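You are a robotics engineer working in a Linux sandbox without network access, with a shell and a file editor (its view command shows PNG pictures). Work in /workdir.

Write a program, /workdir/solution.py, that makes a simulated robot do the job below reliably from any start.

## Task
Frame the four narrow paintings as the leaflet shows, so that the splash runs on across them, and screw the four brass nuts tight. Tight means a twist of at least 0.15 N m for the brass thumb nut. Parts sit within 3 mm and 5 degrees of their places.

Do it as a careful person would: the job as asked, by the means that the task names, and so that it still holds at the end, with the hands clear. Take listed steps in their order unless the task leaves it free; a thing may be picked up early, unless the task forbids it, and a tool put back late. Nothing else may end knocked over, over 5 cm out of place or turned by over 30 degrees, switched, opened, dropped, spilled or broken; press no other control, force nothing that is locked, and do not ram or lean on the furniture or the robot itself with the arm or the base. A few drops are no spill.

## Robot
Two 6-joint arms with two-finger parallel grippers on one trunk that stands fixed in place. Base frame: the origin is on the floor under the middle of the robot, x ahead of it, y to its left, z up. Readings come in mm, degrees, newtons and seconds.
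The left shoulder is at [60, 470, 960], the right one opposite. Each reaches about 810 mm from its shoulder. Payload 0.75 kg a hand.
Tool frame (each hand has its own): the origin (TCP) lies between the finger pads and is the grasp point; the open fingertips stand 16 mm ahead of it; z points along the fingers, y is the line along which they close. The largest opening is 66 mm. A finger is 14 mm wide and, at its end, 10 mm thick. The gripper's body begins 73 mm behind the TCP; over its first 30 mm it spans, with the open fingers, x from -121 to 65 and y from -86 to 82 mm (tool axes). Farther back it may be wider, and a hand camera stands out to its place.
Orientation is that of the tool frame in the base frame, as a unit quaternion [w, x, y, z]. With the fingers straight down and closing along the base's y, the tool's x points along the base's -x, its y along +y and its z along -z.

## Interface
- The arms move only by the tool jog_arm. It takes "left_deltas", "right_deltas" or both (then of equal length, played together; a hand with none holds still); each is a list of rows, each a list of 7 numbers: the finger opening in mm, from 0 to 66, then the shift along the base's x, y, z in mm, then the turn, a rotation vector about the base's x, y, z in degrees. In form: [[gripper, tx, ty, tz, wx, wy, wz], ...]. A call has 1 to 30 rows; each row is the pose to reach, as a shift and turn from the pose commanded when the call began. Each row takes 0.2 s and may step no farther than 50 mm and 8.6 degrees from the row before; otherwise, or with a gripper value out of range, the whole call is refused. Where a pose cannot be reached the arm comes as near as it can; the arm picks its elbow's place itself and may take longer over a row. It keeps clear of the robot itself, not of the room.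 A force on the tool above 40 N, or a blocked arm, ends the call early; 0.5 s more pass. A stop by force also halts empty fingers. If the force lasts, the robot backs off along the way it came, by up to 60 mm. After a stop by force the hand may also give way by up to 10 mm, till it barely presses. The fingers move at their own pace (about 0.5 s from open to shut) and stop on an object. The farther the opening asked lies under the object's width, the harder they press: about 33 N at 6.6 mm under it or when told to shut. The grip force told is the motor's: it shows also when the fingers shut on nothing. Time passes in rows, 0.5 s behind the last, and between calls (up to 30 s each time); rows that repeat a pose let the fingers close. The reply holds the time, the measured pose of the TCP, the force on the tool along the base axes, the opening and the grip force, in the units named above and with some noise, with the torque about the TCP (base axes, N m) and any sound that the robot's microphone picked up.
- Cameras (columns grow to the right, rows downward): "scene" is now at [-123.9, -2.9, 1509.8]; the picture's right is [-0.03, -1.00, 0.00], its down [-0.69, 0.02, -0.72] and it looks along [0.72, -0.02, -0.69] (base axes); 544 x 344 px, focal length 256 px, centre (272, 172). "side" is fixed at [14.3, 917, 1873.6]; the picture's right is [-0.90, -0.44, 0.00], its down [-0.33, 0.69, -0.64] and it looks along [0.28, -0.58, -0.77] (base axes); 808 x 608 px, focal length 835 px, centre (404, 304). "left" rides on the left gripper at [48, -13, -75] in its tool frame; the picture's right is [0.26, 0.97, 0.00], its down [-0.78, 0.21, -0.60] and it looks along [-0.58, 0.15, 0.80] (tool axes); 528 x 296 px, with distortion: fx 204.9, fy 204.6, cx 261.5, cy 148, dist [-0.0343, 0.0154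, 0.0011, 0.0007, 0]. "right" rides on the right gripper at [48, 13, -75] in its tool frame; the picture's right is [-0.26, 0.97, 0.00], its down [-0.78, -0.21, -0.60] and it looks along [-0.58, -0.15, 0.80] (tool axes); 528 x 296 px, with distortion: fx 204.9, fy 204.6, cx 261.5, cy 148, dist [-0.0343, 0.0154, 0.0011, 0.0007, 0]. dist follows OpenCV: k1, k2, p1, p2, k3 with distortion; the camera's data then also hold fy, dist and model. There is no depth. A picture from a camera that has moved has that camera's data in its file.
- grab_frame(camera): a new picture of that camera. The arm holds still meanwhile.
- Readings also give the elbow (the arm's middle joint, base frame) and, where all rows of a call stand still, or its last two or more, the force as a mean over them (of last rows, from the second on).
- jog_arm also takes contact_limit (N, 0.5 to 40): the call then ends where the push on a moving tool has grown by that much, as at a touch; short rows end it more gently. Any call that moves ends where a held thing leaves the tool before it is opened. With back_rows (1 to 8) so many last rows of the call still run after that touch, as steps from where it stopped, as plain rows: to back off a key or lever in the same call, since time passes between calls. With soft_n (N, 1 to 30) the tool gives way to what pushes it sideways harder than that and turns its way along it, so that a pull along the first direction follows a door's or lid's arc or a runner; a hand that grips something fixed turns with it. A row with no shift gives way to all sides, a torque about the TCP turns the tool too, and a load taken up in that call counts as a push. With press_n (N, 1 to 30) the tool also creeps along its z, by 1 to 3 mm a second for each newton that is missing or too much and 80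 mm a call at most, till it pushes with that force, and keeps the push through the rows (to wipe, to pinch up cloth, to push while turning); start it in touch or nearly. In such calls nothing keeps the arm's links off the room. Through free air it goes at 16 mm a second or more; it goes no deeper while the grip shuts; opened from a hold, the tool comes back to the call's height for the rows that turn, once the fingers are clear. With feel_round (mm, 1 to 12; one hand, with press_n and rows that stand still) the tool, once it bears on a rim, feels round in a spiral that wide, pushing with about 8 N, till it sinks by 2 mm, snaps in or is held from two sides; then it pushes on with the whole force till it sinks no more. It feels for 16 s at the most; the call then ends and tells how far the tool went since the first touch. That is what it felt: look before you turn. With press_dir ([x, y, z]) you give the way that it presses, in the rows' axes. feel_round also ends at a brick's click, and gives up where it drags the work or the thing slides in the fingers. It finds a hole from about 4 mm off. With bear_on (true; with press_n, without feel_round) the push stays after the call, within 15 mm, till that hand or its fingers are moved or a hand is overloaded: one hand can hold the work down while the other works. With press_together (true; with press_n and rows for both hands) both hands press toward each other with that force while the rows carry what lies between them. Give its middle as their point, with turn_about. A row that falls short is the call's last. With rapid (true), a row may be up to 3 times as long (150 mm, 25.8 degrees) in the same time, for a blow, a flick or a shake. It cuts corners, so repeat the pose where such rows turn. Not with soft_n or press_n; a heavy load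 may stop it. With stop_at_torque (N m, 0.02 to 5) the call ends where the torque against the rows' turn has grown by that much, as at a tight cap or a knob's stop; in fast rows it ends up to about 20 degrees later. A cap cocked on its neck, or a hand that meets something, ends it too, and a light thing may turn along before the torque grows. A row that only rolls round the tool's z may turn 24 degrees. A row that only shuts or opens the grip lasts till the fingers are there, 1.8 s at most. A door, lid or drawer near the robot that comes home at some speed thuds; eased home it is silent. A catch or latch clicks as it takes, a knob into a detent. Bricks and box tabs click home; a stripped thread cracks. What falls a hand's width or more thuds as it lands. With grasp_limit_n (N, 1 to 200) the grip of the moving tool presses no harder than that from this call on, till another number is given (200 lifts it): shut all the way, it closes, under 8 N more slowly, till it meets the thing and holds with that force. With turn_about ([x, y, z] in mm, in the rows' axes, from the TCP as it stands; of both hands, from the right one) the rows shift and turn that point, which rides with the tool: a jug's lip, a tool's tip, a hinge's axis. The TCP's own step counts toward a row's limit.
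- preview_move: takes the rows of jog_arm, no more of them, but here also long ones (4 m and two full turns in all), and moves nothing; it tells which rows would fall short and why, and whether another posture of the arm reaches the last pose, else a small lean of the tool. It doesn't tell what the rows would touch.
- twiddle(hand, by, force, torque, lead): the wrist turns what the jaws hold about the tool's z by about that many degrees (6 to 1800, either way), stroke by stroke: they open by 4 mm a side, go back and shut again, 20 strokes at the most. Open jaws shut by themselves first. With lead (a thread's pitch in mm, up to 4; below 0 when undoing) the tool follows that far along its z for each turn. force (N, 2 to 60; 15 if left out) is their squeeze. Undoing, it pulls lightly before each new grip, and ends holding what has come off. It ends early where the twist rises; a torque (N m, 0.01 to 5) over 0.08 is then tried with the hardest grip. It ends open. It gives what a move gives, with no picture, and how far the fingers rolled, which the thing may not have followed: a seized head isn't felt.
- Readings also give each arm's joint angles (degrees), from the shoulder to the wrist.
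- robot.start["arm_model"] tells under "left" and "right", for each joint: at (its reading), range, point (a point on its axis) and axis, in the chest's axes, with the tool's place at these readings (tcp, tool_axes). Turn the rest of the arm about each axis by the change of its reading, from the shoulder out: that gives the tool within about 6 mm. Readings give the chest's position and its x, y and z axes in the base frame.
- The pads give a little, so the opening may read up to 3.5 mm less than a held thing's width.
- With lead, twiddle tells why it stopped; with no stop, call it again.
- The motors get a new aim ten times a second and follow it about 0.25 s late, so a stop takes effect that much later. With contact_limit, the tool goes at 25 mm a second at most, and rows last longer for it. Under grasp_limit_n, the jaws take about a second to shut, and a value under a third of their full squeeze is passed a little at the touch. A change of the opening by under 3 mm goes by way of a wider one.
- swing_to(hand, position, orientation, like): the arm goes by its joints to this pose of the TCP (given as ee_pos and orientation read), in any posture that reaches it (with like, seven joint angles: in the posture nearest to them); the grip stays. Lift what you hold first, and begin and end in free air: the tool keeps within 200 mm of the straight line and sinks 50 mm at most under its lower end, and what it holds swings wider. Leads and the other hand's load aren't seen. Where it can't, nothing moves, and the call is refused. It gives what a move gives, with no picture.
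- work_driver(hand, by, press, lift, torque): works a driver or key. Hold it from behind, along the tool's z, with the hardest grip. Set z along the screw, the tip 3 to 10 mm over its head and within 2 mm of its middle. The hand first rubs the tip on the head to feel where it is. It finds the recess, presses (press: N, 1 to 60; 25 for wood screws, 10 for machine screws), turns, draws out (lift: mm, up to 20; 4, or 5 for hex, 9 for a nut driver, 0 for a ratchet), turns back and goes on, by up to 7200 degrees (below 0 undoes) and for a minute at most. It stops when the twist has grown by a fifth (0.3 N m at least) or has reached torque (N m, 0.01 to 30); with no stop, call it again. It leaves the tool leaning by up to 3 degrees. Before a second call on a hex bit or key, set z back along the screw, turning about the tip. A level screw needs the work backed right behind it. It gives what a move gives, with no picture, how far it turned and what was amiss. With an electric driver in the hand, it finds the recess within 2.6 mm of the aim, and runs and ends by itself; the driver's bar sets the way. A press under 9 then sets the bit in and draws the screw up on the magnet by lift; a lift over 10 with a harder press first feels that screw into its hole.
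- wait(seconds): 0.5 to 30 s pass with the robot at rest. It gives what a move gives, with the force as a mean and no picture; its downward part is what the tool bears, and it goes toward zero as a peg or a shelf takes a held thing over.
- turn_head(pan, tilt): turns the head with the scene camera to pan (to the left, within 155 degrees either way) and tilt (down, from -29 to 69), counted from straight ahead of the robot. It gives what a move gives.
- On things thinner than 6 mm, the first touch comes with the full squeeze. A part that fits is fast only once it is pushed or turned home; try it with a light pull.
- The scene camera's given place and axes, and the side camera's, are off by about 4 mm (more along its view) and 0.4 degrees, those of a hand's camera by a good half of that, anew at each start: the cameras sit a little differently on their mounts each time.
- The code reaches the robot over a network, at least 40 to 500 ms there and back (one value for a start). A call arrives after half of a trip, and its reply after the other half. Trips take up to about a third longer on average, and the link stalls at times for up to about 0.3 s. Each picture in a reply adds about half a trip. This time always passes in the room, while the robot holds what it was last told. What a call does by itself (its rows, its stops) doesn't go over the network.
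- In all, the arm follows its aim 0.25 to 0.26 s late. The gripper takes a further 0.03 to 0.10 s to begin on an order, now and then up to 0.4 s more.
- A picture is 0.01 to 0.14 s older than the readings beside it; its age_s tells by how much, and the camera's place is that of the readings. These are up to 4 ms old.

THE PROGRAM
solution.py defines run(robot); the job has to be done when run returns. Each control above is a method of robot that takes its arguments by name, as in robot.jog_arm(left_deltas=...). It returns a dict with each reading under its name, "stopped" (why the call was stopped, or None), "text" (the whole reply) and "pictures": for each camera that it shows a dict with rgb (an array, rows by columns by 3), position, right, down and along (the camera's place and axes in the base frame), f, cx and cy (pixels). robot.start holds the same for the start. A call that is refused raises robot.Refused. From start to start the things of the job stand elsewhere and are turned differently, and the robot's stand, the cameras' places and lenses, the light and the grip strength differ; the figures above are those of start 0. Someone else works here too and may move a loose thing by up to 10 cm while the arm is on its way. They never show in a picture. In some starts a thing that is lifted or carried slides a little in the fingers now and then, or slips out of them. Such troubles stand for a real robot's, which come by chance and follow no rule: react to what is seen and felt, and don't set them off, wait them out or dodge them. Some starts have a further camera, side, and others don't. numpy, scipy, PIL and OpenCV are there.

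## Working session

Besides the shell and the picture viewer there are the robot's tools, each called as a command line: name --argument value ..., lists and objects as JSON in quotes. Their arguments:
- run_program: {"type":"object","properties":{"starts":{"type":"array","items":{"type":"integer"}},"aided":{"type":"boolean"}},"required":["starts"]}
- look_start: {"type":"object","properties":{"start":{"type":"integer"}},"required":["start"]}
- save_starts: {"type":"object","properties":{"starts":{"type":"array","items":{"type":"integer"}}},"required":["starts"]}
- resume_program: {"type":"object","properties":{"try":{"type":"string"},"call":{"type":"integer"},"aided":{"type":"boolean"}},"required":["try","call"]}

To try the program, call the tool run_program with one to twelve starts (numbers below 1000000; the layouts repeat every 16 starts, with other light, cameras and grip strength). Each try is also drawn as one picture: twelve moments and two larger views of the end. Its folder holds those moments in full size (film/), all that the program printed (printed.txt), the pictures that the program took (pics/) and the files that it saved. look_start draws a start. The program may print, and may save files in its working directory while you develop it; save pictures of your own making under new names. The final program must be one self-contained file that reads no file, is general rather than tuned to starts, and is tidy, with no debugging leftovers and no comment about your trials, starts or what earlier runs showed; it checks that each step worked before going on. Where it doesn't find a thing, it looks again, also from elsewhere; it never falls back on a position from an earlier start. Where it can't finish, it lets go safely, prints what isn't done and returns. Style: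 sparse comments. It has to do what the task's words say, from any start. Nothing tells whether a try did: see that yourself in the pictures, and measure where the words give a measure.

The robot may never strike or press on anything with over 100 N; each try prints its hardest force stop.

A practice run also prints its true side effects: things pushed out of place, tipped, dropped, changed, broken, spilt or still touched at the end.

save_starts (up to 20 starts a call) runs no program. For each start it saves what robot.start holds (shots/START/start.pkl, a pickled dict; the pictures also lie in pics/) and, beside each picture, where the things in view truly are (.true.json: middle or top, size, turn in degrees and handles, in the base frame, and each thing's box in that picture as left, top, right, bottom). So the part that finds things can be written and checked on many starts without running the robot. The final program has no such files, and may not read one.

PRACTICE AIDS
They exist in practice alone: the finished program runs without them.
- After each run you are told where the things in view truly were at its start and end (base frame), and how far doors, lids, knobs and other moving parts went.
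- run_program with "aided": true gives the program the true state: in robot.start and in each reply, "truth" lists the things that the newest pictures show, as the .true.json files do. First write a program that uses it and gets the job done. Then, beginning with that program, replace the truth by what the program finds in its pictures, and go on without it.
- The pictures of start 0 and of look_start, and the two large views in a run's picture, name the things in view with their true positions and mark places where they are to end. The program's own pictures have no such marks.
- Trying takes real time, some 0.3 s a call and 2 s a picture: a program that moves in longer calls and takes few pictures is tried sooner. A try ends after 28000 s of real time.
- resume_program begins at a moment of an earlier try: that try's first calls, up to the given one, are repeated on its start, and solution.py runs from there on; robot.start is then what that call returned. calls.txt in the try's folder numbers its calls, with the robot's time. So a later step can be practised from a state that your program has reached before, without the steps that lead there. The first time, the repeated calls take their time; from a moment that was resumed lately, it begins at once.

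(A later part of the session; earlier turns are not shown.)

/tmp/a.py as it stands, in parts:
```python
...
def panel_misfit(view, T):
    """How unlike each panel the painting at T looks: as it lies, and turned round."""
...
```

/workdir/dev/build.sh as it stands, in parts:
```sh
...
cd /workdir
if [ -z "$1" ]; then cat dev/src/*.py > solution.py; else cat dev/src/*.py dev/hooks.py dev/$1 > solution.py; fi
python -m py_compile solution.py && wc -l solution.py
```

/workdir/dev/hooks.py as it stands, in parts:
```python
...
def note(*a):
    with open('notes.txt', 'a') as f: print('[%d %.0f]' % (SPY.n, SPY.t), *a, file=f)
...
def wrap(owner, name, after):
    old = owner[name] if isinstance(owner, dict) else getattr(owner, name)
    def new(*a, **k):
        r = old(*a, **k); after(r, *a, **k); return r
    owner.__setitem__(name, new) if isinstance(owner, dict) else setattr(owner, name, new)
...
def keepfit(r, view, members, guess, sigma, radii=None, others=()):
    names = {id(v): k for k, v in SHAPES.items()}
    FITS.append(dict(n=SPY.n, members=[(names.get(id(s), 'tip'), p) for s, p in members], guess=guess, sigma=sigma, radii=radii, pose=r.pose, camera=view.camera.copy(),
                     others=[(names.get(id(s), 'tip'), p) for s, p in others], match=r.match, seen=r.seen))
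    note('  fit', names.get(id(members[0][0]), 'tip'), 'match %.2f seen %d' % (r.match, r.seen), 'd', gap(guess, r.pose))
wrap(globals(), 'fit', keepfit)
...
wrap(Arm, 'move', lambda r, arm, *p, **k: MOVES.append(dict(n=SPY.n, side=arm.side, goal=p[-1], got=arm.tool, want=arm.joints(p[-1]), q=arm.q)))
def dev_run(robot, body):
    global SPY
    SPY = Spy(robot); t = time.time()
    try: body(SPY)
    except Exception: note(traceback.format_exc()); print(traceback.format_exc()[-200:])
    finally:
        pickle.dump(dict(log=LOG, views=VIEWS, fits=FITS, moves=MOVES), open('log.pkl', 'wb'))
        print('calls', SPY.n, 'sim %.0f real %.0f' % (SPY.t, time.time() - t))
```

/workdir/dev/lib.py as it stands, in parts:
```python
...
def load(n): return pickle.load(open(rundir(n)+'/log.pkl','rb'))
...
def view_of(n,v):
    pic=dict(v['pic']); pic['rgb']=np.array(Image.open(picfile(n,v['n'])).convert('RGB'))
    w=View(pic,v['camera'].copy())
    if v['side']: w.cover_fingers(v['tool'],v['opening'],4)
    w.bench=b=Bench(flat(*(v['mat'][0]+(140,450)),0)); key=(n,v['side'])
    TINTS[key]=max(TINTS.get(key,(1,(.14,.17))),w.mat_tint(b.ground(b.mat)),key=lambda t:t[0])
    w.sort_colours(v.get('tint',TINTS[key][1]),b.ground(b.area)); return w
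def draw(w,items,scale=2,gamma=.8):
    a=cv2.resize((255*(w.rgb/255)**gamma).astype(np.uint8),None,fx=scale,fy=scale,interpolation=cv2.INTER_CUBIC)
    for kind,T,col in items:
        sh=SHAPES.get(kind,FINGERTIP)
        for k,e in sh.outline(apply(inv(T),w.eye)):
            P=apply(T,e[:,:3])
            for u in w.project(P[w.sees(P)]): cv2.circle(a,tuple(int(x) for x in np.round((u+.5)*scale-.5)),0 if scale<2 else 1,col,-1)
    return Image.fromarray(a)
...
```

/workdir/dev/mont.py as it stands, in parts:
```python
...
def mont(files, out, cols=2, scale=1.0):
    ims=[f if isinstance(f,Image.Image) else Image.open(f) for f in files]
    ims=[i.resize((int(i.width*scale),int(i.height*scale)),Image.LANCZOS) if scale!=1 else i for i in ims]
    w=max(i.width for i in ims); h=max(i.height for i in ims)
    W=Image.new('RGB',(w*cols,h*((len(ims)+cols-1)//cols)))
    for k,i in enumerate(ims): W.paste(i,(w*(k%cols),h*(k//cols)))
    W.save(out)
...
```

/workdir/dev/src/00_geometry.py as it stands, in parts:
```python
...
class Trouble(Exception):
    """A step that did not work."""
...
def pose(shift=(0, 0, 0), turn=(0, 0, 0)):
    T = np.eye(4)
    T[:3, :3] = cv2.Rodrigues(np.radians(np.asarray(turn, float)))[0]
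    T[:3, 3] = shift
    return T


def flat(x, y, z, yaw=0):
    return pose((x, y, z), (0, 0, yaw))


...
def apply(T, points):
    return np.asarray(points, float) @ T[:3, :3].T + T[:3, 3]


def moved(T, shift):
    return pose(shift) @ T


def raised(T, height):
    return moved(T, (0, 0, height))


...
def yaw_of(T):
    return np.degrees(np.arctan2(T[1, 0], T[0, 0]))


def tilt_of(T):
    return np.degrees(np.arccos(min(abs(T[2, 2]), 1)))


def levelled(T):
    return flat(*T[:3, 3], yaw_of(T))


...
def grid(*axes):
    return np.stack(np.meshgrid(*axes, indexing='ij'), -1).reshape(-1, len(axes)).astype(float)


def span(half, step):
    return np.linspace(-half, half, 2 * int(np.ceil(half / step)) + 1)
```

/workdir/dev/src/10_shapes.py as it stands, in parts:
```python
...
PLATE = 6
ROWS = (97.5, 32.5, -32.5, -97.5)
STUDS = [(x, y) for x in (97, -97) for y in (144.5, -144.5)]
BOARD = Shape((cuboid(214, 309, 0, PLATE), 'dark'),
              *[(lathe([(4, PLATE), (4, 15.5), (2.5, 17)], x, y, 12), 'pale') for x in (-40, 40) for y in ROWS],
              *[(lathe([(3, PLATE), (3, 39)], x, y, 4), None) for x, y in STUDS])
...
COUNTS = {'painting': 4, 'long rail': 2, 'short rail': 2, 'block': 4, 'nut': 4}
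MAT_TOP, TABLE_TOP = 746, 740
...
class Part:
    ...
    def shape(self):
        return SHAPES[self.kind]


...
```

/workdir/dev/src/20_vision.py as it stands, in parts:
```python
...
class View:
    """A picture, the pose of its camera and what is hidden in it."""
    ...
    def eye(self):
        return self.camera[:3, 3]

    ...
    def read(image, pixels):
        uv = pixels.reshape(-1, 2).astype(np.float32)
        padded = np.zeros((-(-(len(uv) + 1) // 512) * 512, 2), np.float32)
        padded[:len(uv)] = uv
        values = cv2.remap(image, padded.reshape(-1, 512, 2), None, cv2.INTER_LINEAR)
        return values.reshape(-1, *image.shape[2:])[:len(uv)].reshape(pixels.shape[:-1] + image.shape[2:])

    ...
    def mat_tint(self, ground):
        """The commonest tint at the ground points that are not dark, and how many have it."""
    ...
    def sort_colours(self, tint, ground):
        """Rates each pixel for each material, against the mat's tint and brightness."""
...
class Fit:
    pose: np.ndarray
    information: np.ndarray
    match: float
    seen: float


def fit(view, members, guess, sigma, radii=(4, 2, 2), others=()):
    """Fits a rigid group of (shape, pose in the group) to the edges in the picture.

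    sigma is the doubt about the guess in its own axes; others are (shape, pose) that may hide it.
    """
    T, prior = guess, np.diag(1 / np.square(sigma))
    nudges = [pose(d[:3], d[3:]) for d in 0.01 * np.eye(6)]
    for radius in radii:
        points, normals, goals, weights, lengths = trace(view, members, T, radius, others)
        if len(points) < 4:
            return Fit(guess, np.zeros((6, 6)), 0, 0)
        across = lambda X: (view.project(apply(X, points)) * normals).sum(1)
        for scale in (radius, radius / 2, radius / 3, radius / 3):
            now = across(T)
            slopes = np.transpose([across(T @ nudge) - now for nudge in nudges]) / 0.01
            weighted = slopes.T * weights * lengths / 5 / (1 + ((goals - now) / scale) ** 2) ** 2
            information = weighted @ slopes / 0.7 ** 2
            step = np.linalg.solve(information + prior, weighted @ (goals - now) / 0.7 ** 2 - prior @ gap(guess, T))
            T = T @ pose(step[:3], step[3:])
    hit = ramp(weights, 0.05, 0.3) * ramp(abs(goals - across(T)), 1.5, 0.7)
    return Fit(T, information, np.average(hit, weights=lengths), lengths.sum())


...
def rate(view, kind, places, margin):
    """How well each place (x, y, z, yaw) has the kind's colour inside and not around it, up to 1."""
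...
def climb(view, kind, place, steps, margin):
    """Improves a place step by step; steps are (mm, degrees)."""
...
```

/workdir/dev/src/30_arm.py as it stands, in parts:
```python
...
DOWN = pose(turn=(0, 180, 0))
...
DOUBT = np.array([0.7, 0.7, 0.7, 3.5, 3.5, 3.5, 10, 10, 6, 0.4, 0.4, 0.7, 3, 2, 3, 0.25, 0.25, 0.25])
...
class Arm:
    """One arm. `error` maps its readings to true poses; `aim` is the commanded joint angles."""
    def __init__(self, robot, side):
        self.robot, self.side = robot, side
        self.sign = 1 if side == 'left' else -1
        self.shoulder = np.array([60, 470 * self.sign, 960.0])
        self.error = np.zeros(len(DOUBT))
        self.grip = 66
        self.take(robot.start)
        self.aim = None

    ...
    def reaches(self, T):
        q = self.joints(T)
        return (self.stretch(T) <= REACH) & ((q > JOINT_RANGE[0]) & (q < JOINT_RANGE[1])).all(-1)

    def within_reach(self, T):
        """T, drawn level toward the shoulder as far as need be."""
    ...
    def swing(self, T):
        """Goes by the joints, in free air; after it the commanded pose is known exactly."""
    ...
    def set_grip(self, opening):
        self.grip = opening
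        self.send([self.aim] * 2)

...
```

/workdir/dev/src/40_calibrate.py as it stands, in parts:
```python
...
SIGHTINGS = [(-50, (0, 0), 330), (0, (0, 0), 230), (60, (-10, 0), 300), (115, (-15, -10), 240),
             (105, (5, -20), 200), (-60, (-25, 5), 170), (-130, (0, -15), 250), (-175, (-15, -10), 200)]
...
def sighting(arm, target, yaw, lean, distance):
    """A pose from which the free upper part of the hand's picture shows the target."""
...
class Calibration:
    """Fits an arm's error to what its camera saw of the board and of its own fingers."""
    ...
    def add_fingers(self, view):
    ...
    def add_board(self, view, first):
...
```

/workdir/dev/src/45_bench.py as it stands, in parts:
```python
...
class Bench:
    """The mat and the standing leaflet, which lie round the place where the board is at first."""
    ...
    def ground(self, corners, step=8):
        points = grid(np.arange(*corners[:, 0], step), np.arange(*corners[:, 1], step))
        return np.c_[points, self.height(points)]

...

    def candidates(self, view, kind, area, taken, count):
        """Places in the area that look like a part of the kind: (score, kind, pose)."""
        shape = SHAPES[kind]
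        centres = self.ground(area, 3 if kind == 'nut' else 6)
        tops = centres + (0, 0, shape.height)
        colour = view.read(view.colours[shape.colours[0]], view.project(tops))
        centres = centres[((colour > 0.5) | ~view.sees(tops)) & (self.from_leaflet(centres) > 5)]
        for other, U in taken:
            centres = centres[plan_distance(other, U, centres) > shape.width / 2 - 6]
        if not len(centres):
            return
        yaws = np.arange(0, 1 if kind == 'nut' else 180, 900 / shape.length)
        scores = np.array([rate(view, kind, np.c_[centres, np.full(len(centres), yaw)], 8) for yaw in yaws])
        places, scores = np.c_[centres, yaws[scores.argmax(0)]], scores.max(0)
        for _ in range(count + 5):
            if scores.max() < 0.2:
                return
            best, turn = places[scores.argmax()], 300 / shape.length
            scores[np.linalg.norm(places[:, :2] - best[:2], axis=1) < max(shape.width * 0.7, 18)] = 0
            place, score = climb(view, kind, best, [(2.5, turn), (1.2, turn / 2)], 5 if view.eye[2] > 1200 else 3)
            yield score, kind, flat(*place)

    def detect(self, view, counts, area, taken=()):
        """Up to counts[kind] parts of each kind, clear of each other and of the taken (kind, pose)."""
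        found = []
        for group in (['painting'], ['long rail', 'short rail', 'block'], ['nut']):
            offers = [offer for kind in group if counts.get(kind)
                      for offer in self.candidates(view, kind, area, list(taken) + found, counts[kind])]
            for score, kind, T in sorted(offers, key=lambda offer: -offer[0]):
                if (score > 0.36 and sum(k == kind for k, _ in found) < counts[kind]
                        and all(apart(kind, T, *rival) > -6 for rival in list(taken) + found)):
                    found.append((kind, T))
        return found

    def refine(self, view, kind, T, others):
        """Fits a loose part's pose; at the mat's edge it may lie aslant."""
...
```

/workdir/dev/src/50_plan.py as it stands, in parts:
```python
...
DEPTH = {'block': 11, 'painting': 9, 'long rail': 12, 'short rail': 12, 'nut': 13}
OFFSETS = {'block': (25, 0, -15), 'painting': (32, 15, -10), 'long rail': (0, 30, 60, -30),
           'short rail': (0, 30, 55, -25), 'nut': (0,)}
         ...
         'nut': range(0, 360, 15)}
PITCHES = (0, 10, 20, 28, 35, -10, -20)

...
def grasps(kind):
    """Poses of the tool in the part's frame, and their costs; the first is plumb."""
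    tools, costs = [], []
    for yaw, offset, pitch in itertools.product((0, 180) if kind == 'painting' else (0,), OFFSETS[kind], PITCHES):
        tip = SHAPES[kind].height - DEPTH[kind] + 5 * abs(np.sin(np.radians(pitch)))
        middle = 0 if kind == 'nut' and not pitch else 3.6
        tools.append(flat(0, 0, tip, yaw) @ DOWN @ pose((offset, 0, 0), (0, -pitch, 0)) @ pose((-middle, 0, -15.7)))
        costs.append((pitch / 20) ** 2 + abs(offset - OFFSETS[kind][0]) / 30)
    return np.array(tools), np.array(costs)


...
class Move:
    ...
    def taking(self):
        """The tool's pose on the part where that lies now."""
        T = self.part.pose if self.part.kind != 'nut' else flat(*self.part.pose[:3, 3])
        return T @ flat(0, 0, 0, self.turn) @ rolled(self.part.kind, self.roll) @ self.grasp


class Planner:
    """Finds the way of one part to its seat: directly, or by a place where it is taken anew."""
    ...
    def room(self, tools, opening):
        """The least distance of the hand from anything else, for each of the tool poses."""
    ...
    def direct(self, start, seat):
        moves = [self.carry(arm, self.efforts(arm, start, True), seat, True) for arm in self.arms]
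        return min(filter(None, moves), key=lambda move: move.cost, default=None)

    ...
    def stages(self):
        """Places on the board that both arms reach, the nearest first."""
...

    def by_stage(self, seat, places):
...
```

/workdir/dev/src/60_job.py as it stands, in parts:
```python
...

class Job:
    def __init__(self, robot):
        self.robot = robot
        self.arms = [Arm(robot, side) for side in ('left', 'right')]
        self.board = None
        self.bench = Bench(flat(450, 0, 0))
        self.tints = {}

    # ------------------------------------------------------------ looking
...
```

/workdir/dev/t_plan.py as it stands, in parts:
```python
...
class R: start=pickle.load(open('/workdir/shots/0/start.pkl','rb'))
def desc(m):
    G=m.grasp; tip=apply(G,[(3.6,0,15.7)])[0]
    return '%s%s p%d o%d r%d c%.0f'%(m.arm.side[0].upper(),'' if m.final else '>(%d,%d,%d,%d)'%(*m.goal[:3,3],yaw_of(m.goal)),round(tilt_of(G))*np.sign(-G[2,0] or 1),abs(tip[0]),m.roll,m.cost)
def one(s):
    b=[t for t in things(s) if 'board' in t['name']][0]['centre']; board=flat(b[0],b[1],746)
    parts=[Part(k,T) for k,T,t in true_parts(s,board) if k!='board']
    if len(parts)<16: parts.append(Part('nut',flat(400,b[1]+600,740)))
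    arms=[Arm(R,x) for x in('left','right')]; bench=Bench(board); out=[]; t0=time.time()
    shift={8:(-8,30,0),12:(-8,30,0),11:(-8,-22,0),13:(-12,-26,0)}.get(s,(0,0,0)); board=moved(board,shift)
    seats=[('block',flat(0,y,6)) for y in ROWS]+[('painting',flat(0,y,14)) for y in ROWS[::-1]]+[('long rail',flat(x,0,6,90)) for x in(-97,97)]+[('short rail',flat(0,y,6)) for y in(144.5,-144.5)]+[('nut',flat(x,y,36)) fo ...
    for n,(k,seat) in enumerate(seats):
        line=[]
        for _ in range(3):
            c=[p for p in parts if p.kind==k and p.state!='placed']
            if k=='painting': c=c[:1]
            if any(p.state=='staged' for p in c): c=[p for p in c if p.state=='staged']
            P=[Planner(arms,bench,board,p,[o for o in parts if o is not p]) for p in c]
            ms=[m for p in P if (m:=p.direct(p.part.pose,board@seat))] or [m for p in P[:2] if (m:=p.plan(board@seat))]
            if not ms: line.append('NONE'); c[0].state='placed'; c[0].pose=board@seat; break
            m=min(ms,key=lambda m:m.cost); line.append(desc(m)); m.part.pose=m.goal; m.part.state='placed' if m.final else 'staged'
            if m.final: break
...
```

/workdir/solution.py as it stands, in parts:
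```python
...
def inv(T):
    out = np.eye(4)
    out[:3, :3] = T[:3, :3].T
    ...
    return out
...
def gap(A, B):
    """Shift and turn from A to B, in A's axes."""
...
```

```bash
cd /workdir && python - <<'E'
p='dev/src/20_vision.py'; s=open(p).read()
s=s.replace('''    match: float
    seen: float
''','''    match: float
    ends: float
    seen: float
''').replace("return Fit(guess, np.zeros((6, 6)), 0, 0)","return Fit(guess, np.zeros((6, 6)), 0, 0, 0)")
s=s.replace('''    return Fit(T, information, np.average(hit, weights=lengths), lengths.sum())''','''    lengthwise = lengths * slopes[:, 0] ** 2
    return Fit(T, information, np.average(hit, weights=lengths), (hit @ lengthwise + 1) / (lengthwise.sum() + 1),
               lengths.sum())''')
open(p,'w').write(s)

p='dev/src/45_bench.py'; s=open(p).read()
s=s.replace("def candidates(self, view, kind, area, taken, count):","def candidates(self, view, kind, area, taken, count, level):")
s=s.replace("        tops = centres + (0, 0, shape.height)\n","        centres[:, 2] = level or centres[:, 2]\n        tops = centres + (0, 0, shape.height)\n")
s=s.replace("def detect(self, view, counts, area, taken=()):","def detect(self, view, counts, area, taken=(), level=None):")
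s=s.replace("list(taken) + found, counts[kind])]","list(taken) + found, counts[kind], level)]")
open(p,'w').write(s)

p='dev/src/50_plan.py'; s=open(p).read()
s=s.replace("'long rail': (0, 30, 60, -30),","'long rail': (0, 30, 60, 90, -30),")
s=s.replace("PITCHES = (0, 10, 20, 28, 35, -10, -20)","PITCHES = (0, 10, 20, 28, 35, 42, -10, -20)")
s=s.replace("costs.append((pitch / 20) ** 2 + abs(offset - OFFSETS[kind][0]) / 30)","costs.append((pitch / 20) ** 2 + (pitch / 35) ** 8 + abs(offset - OFFSETS[kind][0]) / 30 + (offset / 60) ** 4)")
open(p,'w').write(s)

p='dev/src/60_job.py'; s=open(p).read()
s=s[:s.index("class Job:")]+'''PAINTING_SEAT, RAIL_TOP = 14, PLATE + 24
# How far above its seat a part first meets the pegs, block or studs.
ENTRY = {'block': 11, 'painting': PLATE + 15 - PAINTING_SEAT, 'long rail': 33, 'short rail': 21, 'nut': 9}


class Job:
    def __init__(self, robot):
        self.robot = robot
        self.arms = [Arm(robot, side) for side in ('left', 'right')]
        self.board = None
        self.bench = Bench(flat(450, 0, 0))
        self.parts = []
        self.tints = {}

    # ------------------------------------------------------------ looking

    def sorted_colours(self, view, camera):
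        seen = view.mat_tint(self.bench.ground(self.bench.mat))
        self.tints[camera] = max(self.tints.get(camera, (1, (0.14, 0.17))), seen, key=lambda t: t[0])
        view.sort_colours(self.tints[camera][1], self.bench.ground(self.bench.area))
        return view

    def look(self, arm, margin=4):
        return self.sorted_colours(arm.look(margin), arm.side)

    def overview(self):
        return self.sorted_colours(View(self.robot.grab_frame(camera='scene')['pictures']['scene']), 'scene')

    def find_board(self, view):
        places = grid(np.arange(300, 620, 15), span(300, 15), [MAT_TOP], np.arange(-90, 90, 10))
        best = places[rate(view, 'board', places, 18).argmax()]
        place, score = climb(view, 'board', best, [(6, 4), (3, 2), (1.5, 1)], 7)
        found = fit(view, [(BOARD, np.eye(4))], flat(*place), [5, 5, 0.1, 0.01, 0.01, 2], (2, 2))
        if score < 0.5 or found.match < 0.4:
            raise Trouble('the backboard was not found')
        return levelled(found.pose)

    def calibrate(self, arm):
        calibration, count = Calibration(arm, self.board), 0
        arm.move(flat(400, 430 * arm.sign, 900, -60 * arm.sign) @ DOWN)
        calibration.add_fingers(self.look(arm, margin=None))
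        for yaw, lean, distance in SIGHTINGS:
            target = apply(self.board, (0, 40 * arm.sign, 0))
            T = sighting(arm, target, yaw * arm.sign, (lean[0] * arm.sign, lean[1]), distance)
            if arm.reaches(T):
                arm.move(T)
                count += calibration.add_board(self.look(arm), first=not count)
        if count < 4 or calibration.spread > 2:
            raise Trouble(f'the {arm.side} arm could not be calibrated')
        arm.move(arm.rest)

    def prepare(self):
        for arm in self.arms:
            arm.swing(arm.rest)
        self.robot.turn_head(pan=0, tilt=50)
        self.board = self.find_board(self.overview())
        self.bench = Bench(self.board)
        for arm in self.arms:
            self.calibrate(arm)

    def survey(self):
        for arm in self.arms:
            self.park(arm)
        view = self.overview()
        self.parts = [Part(kind, T) for kind, T in self.bench.detect(view, COUNTS, self.bench.area, [('board', self.board)])]
        paintings = [part for part in self.parts if part.kind == 'painting']
        misfits = [panel_misfit(view, part.pose) for part in paintings]
        order = min(itertools.permutations(range(4), len(paintings)),
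                    key=lambda order: sum(misfit[k].min() for misfit, k in zip(misfits, order)))
        for part, misfit, panel in zip(paintings, misfits, order):
            part.panel, part.pose = panel, part.pose @ flat(0, 0, 0, 180 * misfit[panel].argmin())

    def others(self, part):
        return [other for other in self.parts if other is not part]

    def solids(self, part):
        return [(BOARD, self.board)] + [(other.shape, other.pose) for other in self.others(part)]

    def shift_board(self, T):
        for part in self.parts:
            if part.state != 'loose':
                part.pose = T @ inv(self.board) @ part.pose
        self.board = T

    def track_board(self, view, part):
        """Fits the board with all that is mounted on it; gives its pose as this view has it."""
        members = [(BOARD, np.eye(4))] + [(p.shape, inv(self.board) @ p.pose) for p in self.parts if p.state == 'mounted']
        hiding = [(p.shape, p.pose) for p in self.parts if p.state != 'mounted']
        found = fit(view, members, self.board, [3, 3, 2, 0.4, 0.4, 1], (8, 4, 2, 2), hiding)
        if found.match < 0.5:
            raise Trouble('the frame is not where it was')
        self.shift_board(flat(*found.pose[:2, 3], MAT_TOP, yaw_of(found.pose)))
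        return found

    def locate(self, part, view):
        taken = [(other.kind, other.pose) for other in self.others(part) if other.state == part.state]
        for radius in (25, 120):
            area = part.pose[:2, 3] + [[-radius], [radius]]
            level = part.pose[2, 3] if part.state == 'staged' else None
            for _, T in self.bench.detect(view, {part.kind: 1}, area, taken, level):
                T = T @ flat(0, 0, 0, 180 * (T[:3, 0] @ part.pose[:3, 0] < 0))
                if self.confirm(part, view, T):
                    return
        raise Trouble(f'a {part.kind} is not where it was')

    def confirm(self, part, view, guess):
        found = self.bench.refine(view, part.kind, guess, self.solids(part))
        good = found.match > 0.7 and found.ends > 0.5 and found.seen > 30
        if good:
            part.pose = found.pose
        return good

    def find_held(self, move, view):
        """Corrects the grasp by what the hand's camera sees of the held part."""
        part, arm = move.part, move.arm
        sigma = [3, 0.3, 1.5, 1, 2, 0.5]
        found = fit(view, [(part.shape, np.eye(4))], arm.tool @ inv(move.grasp), sigma, (8, 4, 2, 2))
        part.pose, move.grasp = found.pose, inv(found.pose) @ arm.tool
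        return found

    # ------------------------------------------------------------ moving

    def travel(self, arm, goal, load=None):
        """Up, across above everything, and down to the goal; load is the move under way."""
        for other in self.arms:
            if other is not arm and goal is not arm.rest:
                self.park(other)
        top = max([self.board[2, 3] + BOARD.height] + [part.pose[2, 3] + part.shape.height for part in self.parts
                                                       if not load or part is not load.part])
        height = top + 14 + (load.grasp[2, 3] if load else 25)
        ends = [raised(T, max(0, height - T[2, 3])) for T in (arm.tool, goal)]
        limit = self.bench.origin[0, 3] + 170
        across = np.linalg.norm((ends[0] - ends[1])[:2, 3]) > 60
        inside = [moved(T, (limit - T[0, 3], 0, 0)) for T in ends if across and T[0, 3] > limit + 30]
        stops = [arm.within_reach(T) for T in (ends[0], *inside, ends[1])] + [goal]
        stops = [B for A, B in zip([arm.tool] + stops, stops) if not np.allclose(A, B, atol=1e-3)]
        if stops and not arm.move(*stops):
            raise Trouble(f'the {arm.side} arm was stopped on its way')

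    def park(self, arm):
        if np.linalg.norm((arm.tool - arm.rest)[:3, 3]) > 30:
            self.travel(arm, arm.rest)

    def planner(self, part):
        return Planner(self.arms, self.bench, self.board, part, self.others(part))

    def plan(self, parts, seat):
        seat = self.board @ seat
        moves = [move for part in parts if (move := self.planner(part).direct(part.pose, seat))]
        if not moves or min(move.cost for move in moves) > 9:
            planners = map(self.planner, parts)
            moves += itertools.islice(filter(None, (p.by_stage(seat, p.stages()) for p in planners)), 1)
        if not moves:
            raise Trouble(f'no {parts[0].kind} can be reached')
        return min(moves, key=lambda move: move.cost)

    def fetch(self, parts, seat):
        """Picks up one of the parts; gives the move that is under way."""
        move = self.plan(parts, seat)
        part = move.part
        for _ in range(3):
            move.arm.grip = 66
            self.travel(move.arm, move.arm.within_reach(move.taking @ pose((25, 0, -100))))
            self.locate(part, self.look(move.arm))
            move = self.plan([part], seat)
            arm, planner = move.arm, self.planner(part)
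            openings = [min(66, part.shape.width + extra) for extra in (18, 13, 8)]
            arm.grip = max(openings, key=lambda opening: min(planner.room(move.taking[None], opening)[0], 3))
            self.travel(arm, raised(move.taking, 32))
            if self.confirm(part, self.look(arm), part.pose):
                break
        else:
            raise Trouble(f'a {part.kind} could not be made out')
        arm.move(raised(move.taking, 20), move.taking)
        arm.set_grip(0)
        if not -4.5 < arm.opening - part.shape.width < 1.5:
            raise Trouble(f'a {part.kind} was not gripped well')
        slip = gap(move.taking, arm.tool)
        move.grasp = move.grasp @ pose(slip[:3] * (1, 0, 1), slip[3:] * (0, 1, 0))
        part.state = 'held'
        return move

    def release(self, move):
        arm, part = move.arm, move.part
        arm.set_grip(part.shape.width + 4)
        arm.move(raised(arm.tool, DEPTH[part.kind] + 12))

    def put(self, move):
        """Sets the held part on its seat or stage."""
        arm, part = move.arm, move.part
        seat = inv(self.board) @ move.goal
        entry = ENTRY[part.kind] if move.final else 0
        self.travel(arm, raised(move.goal, entry + 30) @ move.grasp, move)
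        for height in (entry + 4, entry + 3):
            view = self.look(arm)
            self.find_held(move, view)
            board = self.track_board(view, part).pose
            arm.move(board @ raised(seat, height) @ move.grasp)
        arm.move(board @ raised(seat, -1) @ move.grasp, step=8)
        view = self.look(arm)
        self.find_held(move, view)
        board = self.track_board(view, part).pose
        self.miss = gap(board @ seat, part.pose)
        self.release(move)
        part.pose, part.state = self.board @ seat, 'mounted' if move.final else 'staged'

    def steps(self):
        rows = range(4) if self.board[1, 3] > -40 else range(3, -1, -1)
        yield from (('block', flat(0, y, PLATE), None) for y in ROWS)
        yield from (('painting', flat(0, ROWS[k], PAINTING_SEAT), k) for k in (3, 2, 1, 0))
        yield from (('long rail', flat(x, 0, PLATE, 90), None) for x in (-97, 97))
        yield from (('short rail', flat(0, y, PLATE), None) for y in (144.5, -144.5))
        yield from (('nut', flat(x, y, RAIL_TOP), None) for x, y in STUDS)

    def mount(self, kind, seat, panel):
        for _ in range(3):
            parts = [part for part in self.parts if (part.kind, part.panel) == (kind, panel) and part.state != 'mounted']
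            move = self.fetch([part for part in parts if part.state == 'staged'] or parts, seat)
            self.put(move)
            if move.final:
                return


'''
open(p,'w').write(s)
p='dev/src/30_arm.py'; s=open(p).read()
s=s.replace("        self.error = np.zeros(len(DOUBT))\n","        self.rest = flat(250, 570 * self.sign, 960) @ DOWN\n        self.error = np.zeros(len(DOUBT))\n")
open(p,'w').write(s)

p='dev/hooks.py'; s=open(p).read()
s=s.replace("'match %.2f seen %d' % (r.match, r.seen), 'd', gap(guess, r.pose))","'m %.2f e %.2f n %d' % (r.match, r.ends, r.seen), 'd', gap(guess, r.pose).round(1), 'sd', (np.diag(np.linalg.inv(r.information + np.diag(1 / np.square(sigma)))) ** .5).round(1))")
s=s.replace("def dev_run(","""def desc(m):
    G = m.grasp; tip = apply(G, [(3.6, 0, 15.7)])[0]
    return '%s %s%s p%d o%d r%d c%.0f at %s' % (m.part.kind, m.arm.side, '' if m.final else '>(%d,%d,%d,%d)' % (*m.goal[:3, 3], yaw_of(m.goal)), round(tilt_of(G)), abs(tip[0]), m.roll, m.cost, m.part.pose[:3, 3].round())
wrap(Job, 'plan', lambda m, *a: note('plan', desc(m)))
wrap(Job, 'put', lambda r, job, m: note('put', job.miss.round(1)))
def save(job, name):
    robot, job.robot = job.robot, None
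    for a in job.arms: a.robot = None
    state = dict(job.__dict__, arms=[dict(a.__dict__, reply=None) for a in job.arms], parts=[p.__dict__ for p in job.parts])
    pickle.dump(state, open('ck_%s.pkl' % name, 'wb')); note('CHECKPOINT', name, 'call', SPY.n)
    job.robot = robot
    for a in job.arms: a.robot = robot
def restore(robot, file):
    job = Job(robot); state = pickle.load(open(file, 'rb'))
    for a, d in zip(job.arms, state.pop('arms')): a.__dict__.update(d); a.robot = robot
    job.parts = [Part(**d) for d in state.pop('parts')]
    job.__dict__.update(state); job.robot = robot
    job.bench = Bench(job.bench)
    return job
def dev_run(""").replace("parts=[p.__dict__ for p in job.parts])","parts=[p.__dict__ for p in job.parts], bench=job.bench.origin)")
open(p,'w').write(s)
E
cat > dev/p_a.py <<'E'
def body(robot):
    job = Job(robot); job.prepare(); job.survey(); save(job, 0)
    for n, step in enumerate(list(job.steps())[:5]):
        job.mount(*step); save(job, n + 1)
    for arm in job.arms: job.park(arm)
    job.overview()
def run(robot): dev_run(robot, body)
E
dev/build.sh p_a.py
```

```text
1238 solution.py
```

run_program --starts '[3]' --aided true

```text
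start 3: the program ran to its end; ended at 176 s after 111 calls; force stops 0; side effects: none; picture: runs/011_start3/film.png
truly, at the start (base frame, mm): frame backboard middle [403.0, -55.0, 765.0], turned -90.0 degrees; mounting block middle [313.0, -310.0, 753.0], turned -90.0 degrees; narrow painting middle [489.0, 220.0, 754.0], turned 0.0 degrees; mounting block middle [381.0, -310.0, 753.0], turned -90.0 degrees; narrow painting middle [323.0, 220.0, 754.0], turned -180.0 degrees; mounting block middle [449.0, -310.0, 753.0], turned -90.0 degrees; narrow painting middle [629.0, 216.0, 754.0], turned -106.0 degrees; mounting block middle [597.0, -308.0, 753.0], turned 67.0 degrees; narrow painting middle [410.0, 445.0, 752.0], turned -8.0 degrees; long frame rail middle [552.0, -55.0, 758.0], turned -90.0 degrees; short frame rail middle [423.0, -418.0, 758.0], turned 0.0 degrees; long frame rail middle [602.0, -55.0, 758.0], turned -90.0 degrees; short frame rail middle [364.0, -485.0, 758.0], turned -170.0 degrees; brass thumb nut middle [638.0, 350.0, 752.0], turned -55.0 degrees; brass thumb nut middle [548.0, 450.0, 748.0], turned 67.0 degrees; brass thumb nut middle [554.0, 360.0, 754.0], turned 154.0 degrees
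truly, at the end (base frame, mm): frame backboard middle [404.0, -53.0, 765.0], turned -90.0 degrees; mounting block middle [404.0, -21.0, 759.0], turned -180.0 degrees; narrow painting middle [489.0, 220.0, 754.0], turned 0.0 degrees; mounting block middle [404.0, -86.0, 759.0], turned 180.0 degrees; narrow painting middle [323.0, 220.0, 754.0], turned 180.0 degrees; mounting block middle [404.0, -151.0, 759.0], turned -180.0 degrees; narrow painting middle [629.0, 216.0, 754.0], turned -106.0 degrees; mounting block middle [404.0, 44.0, 759.0], turned 0.0 degrees; narrow painting middle [410.0, 445.0, 752.0], turned -7.0 degrees; long frame rail middle [552.0, -55.0, 758.0], turned -90.0 degrees; short frame rail middle [423.0, -418.0, 758.0], turned 0.0 degrees; long frame rail middle [602.0, -55.0, 758.0], turned -90.0 degrees; short frame rail middle [364.0, -485.0, 758.0], turned -170.0 degrees; brass thumb nut middle [638.0, 350.0, 752.0], turned -55.0 degrees; brass thumb nut middle [548.0, 450.0, 748.0], turned 67.0 degrees; brass thumb nut middle [554.0, 360.0, 754.0], turned 154.0 degrees
.arm))
    ~~~~~~~~~~~^^^^^^^^^^^^^^^^^^^^^^^^^^^
  File "solution.py", line 1046, in locate
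    raise Trouble(f'a {part.kind} is not where it was')
<run_path>.Trouble: a painting is not where it was

calls 111 sim 175 real 286
```

```bash
cd /workdir; sed -n '/CHECKPOINT 0/,$p' runs/011_start3/notes.txt | cut -c1-170 | grep -v "^ *File\|~~" | head -75
```

```text
[41 70] CHECKPOINT 0 call 41
[41 70] plan block right p10 o25 r0 c3 at [ 597. -304.  746.]
[43 75]   fit block m 0.90 e 0.84 n 283 d [ 1.9  0.3  0.  -0.3 -0.3  0.3] sd [0.6 0.6 1.1 2.7 0.7 0.2]
[43 75] plan block right p10 o25 r0 c3 at [ 599. -305.  746.]
[45 78]   fit block m 0.94 e 0.86 n 383 d [-0.3  0.5  1.1  1.9  0.9  0.1] sd [0.2 0.5 0.6 1.8 0.5 0.1]
[50 86]   fit block m 1.00 e 1.00 n 290 d [ 0.  -0.1 -0.2 -0.4 -0.5 -0.1] sd [0.1 0.1 0.3 0.8 0.2 0.1]
[50 86]   fit board m 1.00 e 1.00 n 240 d [ 0.4  0.1  0.1 -0.   0.   0.1] sd [0.1 0.2 0.2 0.1 0.2 0.1]
[52 88]   fit block m 1.00 e 1.00 n 290 d [-0.  -0.   0.1 -0.4  0.  -0. ] sd [0.1 0.1 0.3 0.8 0.3 0.1]
[52 88]   fit board m 1.00 e 1.00 n 225 d [-0.1 -0.2  0.4  0.   0.1 -0. ] sd [0.1 0.2 0.2 0.1 0.1 0.2]
[55 92]   fit block m 1.00 e 1.00 n 290 d [ 0.  -0.   0.1 -0.3 -0.  -0. ] sd [0.1 0.1 0.3 0.8 0.3 0.1]
[55 92]   fit board m 1.00 e 1.00 n 275 d [ 0.1 -0.3  0.4 -0.1  0.1 -0.1] sd [0.1 0.2 0.2 0.2 0.1 0.1]
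[57 95] put [ 0.3  0.3  1.6 -0.1  0.1 -0.1]
[57 95] CHECKPOINT 1 call 57
[57 95] plan block right p0 o25 r0 c1 at [ 314. -307.  746.]
[60 100]   fit block m 0.96 e 0.98 n 297 d [ 3.2 -0.4 -1.8 -0.4  0.  -0.2] sd [0.3 0.2 0.6 0.5 0.3 0.2]
[60 100] plan block right p0 o25 r0 c1 at [ 315. -306.  744.]
[62 103]   fit block m 0.81 e 0.99 n 426 d [-2.4 -0.4  1.4 -0.2 -0.2  0. ] sd [0.1 0.1 0.4 0.5 0.2 0.1]
[67 111]   fit block m 1.00 e 1.00 n 328 d [0.  0.2 1.6 0.4 0.6 0. ] sd [0.1 0.1 0.3 0.8 0.3 0.1]
[67 111]   fit board m 0.97 e 0.98 n 464 d [-0.2  1.   0.  -0.3 -0.1 -0.1] sd [0.2 0.2 0.1 0.1 0.1 0.2]
[69 113]   fit block m 0.93 e 0.67 n 328 d [ 0.1 -0.1 -0.1  0.2 -0.1  0. ] sd [0.1 0.1 0.3 0.8 0.3 0.1]
[69 113]   fit board m 0.98 e 0.99 n 406 d [-0.2 -0.1  0.2 -0.2 -0.   0.1] sd [0.2 0.2 0.1 0.1 0.1 0.1]
[72 116]   fit block m 0.97 e 0.85 n 326 d [ 0.8 -0.1 -0.5  0.2  0.3 -0. ] sd [0.1 0.1 0.3 0.8 0.3 0.1]
[72 116]   fit board m 0.95 e 0.93 n 412 d [ 0.8  0.8  0.1 -0.2 -0.1 -0.1] sd [0.2 0.2 0.1 0.1 0.1 0.1]
[74 120] put [ 2.5  1.4  9.6  0.7 -0.1  0.1]
[74 120] CHECKPOINT 2 call 74
[74 120] plan block right p0 o25 r0 c1 at [ 384. -309.  746.]
[77 124]   fit block m 0.99 e 0.99 n 294 d [ 2.7  0.2 -1.7  0.1  0.1  0.1] sd [0.3 0.2 0.6 0.5 0.3 0.2]
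[77 124] plan block right p0 o25 r0 c1 at [ 383. -305.  744.]
[79 126]   fit block m 0.83 e 1.00 n 425 d [-2.6 -0.6  1.5 -0.2 -0.2 -0.1] sd [0.1 0.1 0.4 0.5 0.2 0.1]
[84 135]   fit block m 0.99 e 1.00 n 324 d [0.5 0.3 2.  0.1 0.4 0.6] sd [0.1 0.1 0.3 0.8 0.3 0.1]
[84 135]   fit board m 0.90 e 0.97 n 648 d [-0.5 -0.8  0.3  0.   0.1 -0.2] sd [0.3 0.1 0.1 0.1 0.1 0.1]
[86 137]   fit block m 0.97 e 0.83 n 324 d [ 0.  -0.1 -0.2  0.2 -0.1  0. ] sd [0.1 0.1 0.3 0.8 0.3 0.1]
[86 137]   fit board m 0.75 e 0.92 n 470 d [ 0.4  0.5  0.5  0.2 -0.1  0.2] sd [0.3 0.2 0.1 0.1 0.1 0.1]
[89 140]   fit block m 0.99 e 0.94 n 323 d [-0.1 -0.  -0.2  0.   0.5 -0.1] sd [0.1 0.1 0.3 0.8 0.3 0.1]
[89 140]   fit board m 0.77 e 0.92 n 452 d [ 0.1 -0.3  0.5  0.1 -0.   0.1] sd [0.4 0.2 0.2 0.1 0.1 0.2]
[91 143] put [ 1.7  1.2 10.   0.7 -0.1 -0. ]
[91 143] CHECKPOINT 3 call 91
[91 143] plan block right p0 o25 r0 c1 at [ 452. -306.  746.]
[94 148]   fit block m 0.98 e 0.99 n 299 d [ 2.5  0.1 -1.5 -0.2  0.1 -0.3] sd [0.3 0.1 0.6 0.5 0.3 0.2]
[94 148] plan block right p0 o25 r0 c1 at [ 451. -305.  745.]
[96 150]   fit block m 0.91 e 1.00 n 424 d [-1.8 -0.5  1.2 -0.2 -0.1 -0.1] sd [0.1 0.1 0.3 0.5 0.2 0.1]
[101 158]   fit block m 1.00 e 1.00 n 328 d [-0.4  0.1  1.3  0.4  0.1 -0.2] sd [0.1 0.1 0.3 0.8 0.3 0.1]
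[101 158]   fit board m 0.85 e 0.91 n 627 d [ 0.6  0.7  0.2 -0.2 -0.  -0.2] sd [0.5 0.1 0.1 0.1 0.1 0.1]
[103 160]   fit block m 0.97 e 0.85 n 328 d [ 0.  -0.  -0.1  0.2 -0.1  0. ] sd [0.1 0.1 0.3 0.8 0.3 0.1]
[103 160]   fit board m 0.90 e 1.00 n 458 d [-0.7 -0.1  0.7 -0.   0.   0. ] sd [0.5 0.1 0.1 0.1 0.1 0.1]
[106 164]   fit block m 0.97 e 0.84 n 328 d [-0.  -0.1 -0.2 -0.   0.   0. ] sd [0.1 0.1 0.3 0.8 0.3 0.1]
[106 164]   fit board m 0.89 e 1.00 n 457 d [ 0.6  0.5  0.8 -0.   0.  -0. ] sd [0.5 0.1 0.1 0.1 0.1 0.1]
[108 167] put [ 1.5  0.6  8.4  0.4 -0.3 -0. ]
[108 167] CHECKPOINT 4 call 108
[108 167] plan painting left>(361,-5,767,90) p0 o32 r0 c9 at [413. 449. 740.]
[111 175]   fit painting m 0.85 e 0.35 n 360 d [ 2.6  0.5  1.9 -1.1  0.5  1. ] sd [0.5 0.4 0.7 1.7 0.4 0.2]
[111 175]   fit painting m 0.85 e 0.35 n 360 d [ 2.2  0.9  1.9 -1.1  0.5  1. ] sd [0.5 0.4 0.7 1.6 0.4 0.2]
[111 175] Traceback (most recent call last):
    try: body(SPY)
    job.mount(*step); save(job, n + 1)
    move = self.fetch([part for part in parts if part.state == 'staged'] or parts, seat)
    self.locate(part, self.look(move.arm))
    raise Trouble(f'a {part.kind} is not where it was')
<run_path>.Trouble: a painting is not where it was
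```

```bash
cd /workdir && cat > dev/show.py <<'E'
# show.py run start call,call,... [scale] [cols] [raw]: pictures with the fits drawn in
exec(open('/workdir/dev/lib.py').read())
n=(int(sys.argv[1]),int(sys.argv[2])); L=load(n); ims=[]
scale=float(sys.argv[4]) if len(sys.argv)>4 else 1.5; cols=int(sys.argv[5]) if len(sys.argv)>5 else 2
for c in map(int,sys.argv[3].split(',')):
    v=[v for v in L['views'] if v['n']==c][0]; w=view_of(n,v); items=[]
    for i,f in enumerate(f for f in L['fits'] if f['n']==c):
        items+=[(k,f['pose']@p,[(255,0,0),(0,255,0),(0,0,255),(255,0,255)][i%4]) for k,p in f['members']]
    if not v['side'] and len(sys.argv)<=6: items+=[(k,T,(0,255,255)) for k,T,s in v['parts']]
    ims.append(draw(w,items if len(sys.argv)<=6 else [],scale))
os.system('rm -f /workdir/pics/m.png'); mont(ims,'/workdir/pics/m.png',cols)
E
python dev/show.py 11 3 60,62,69,72,55,111
```

```text
(no output)
```

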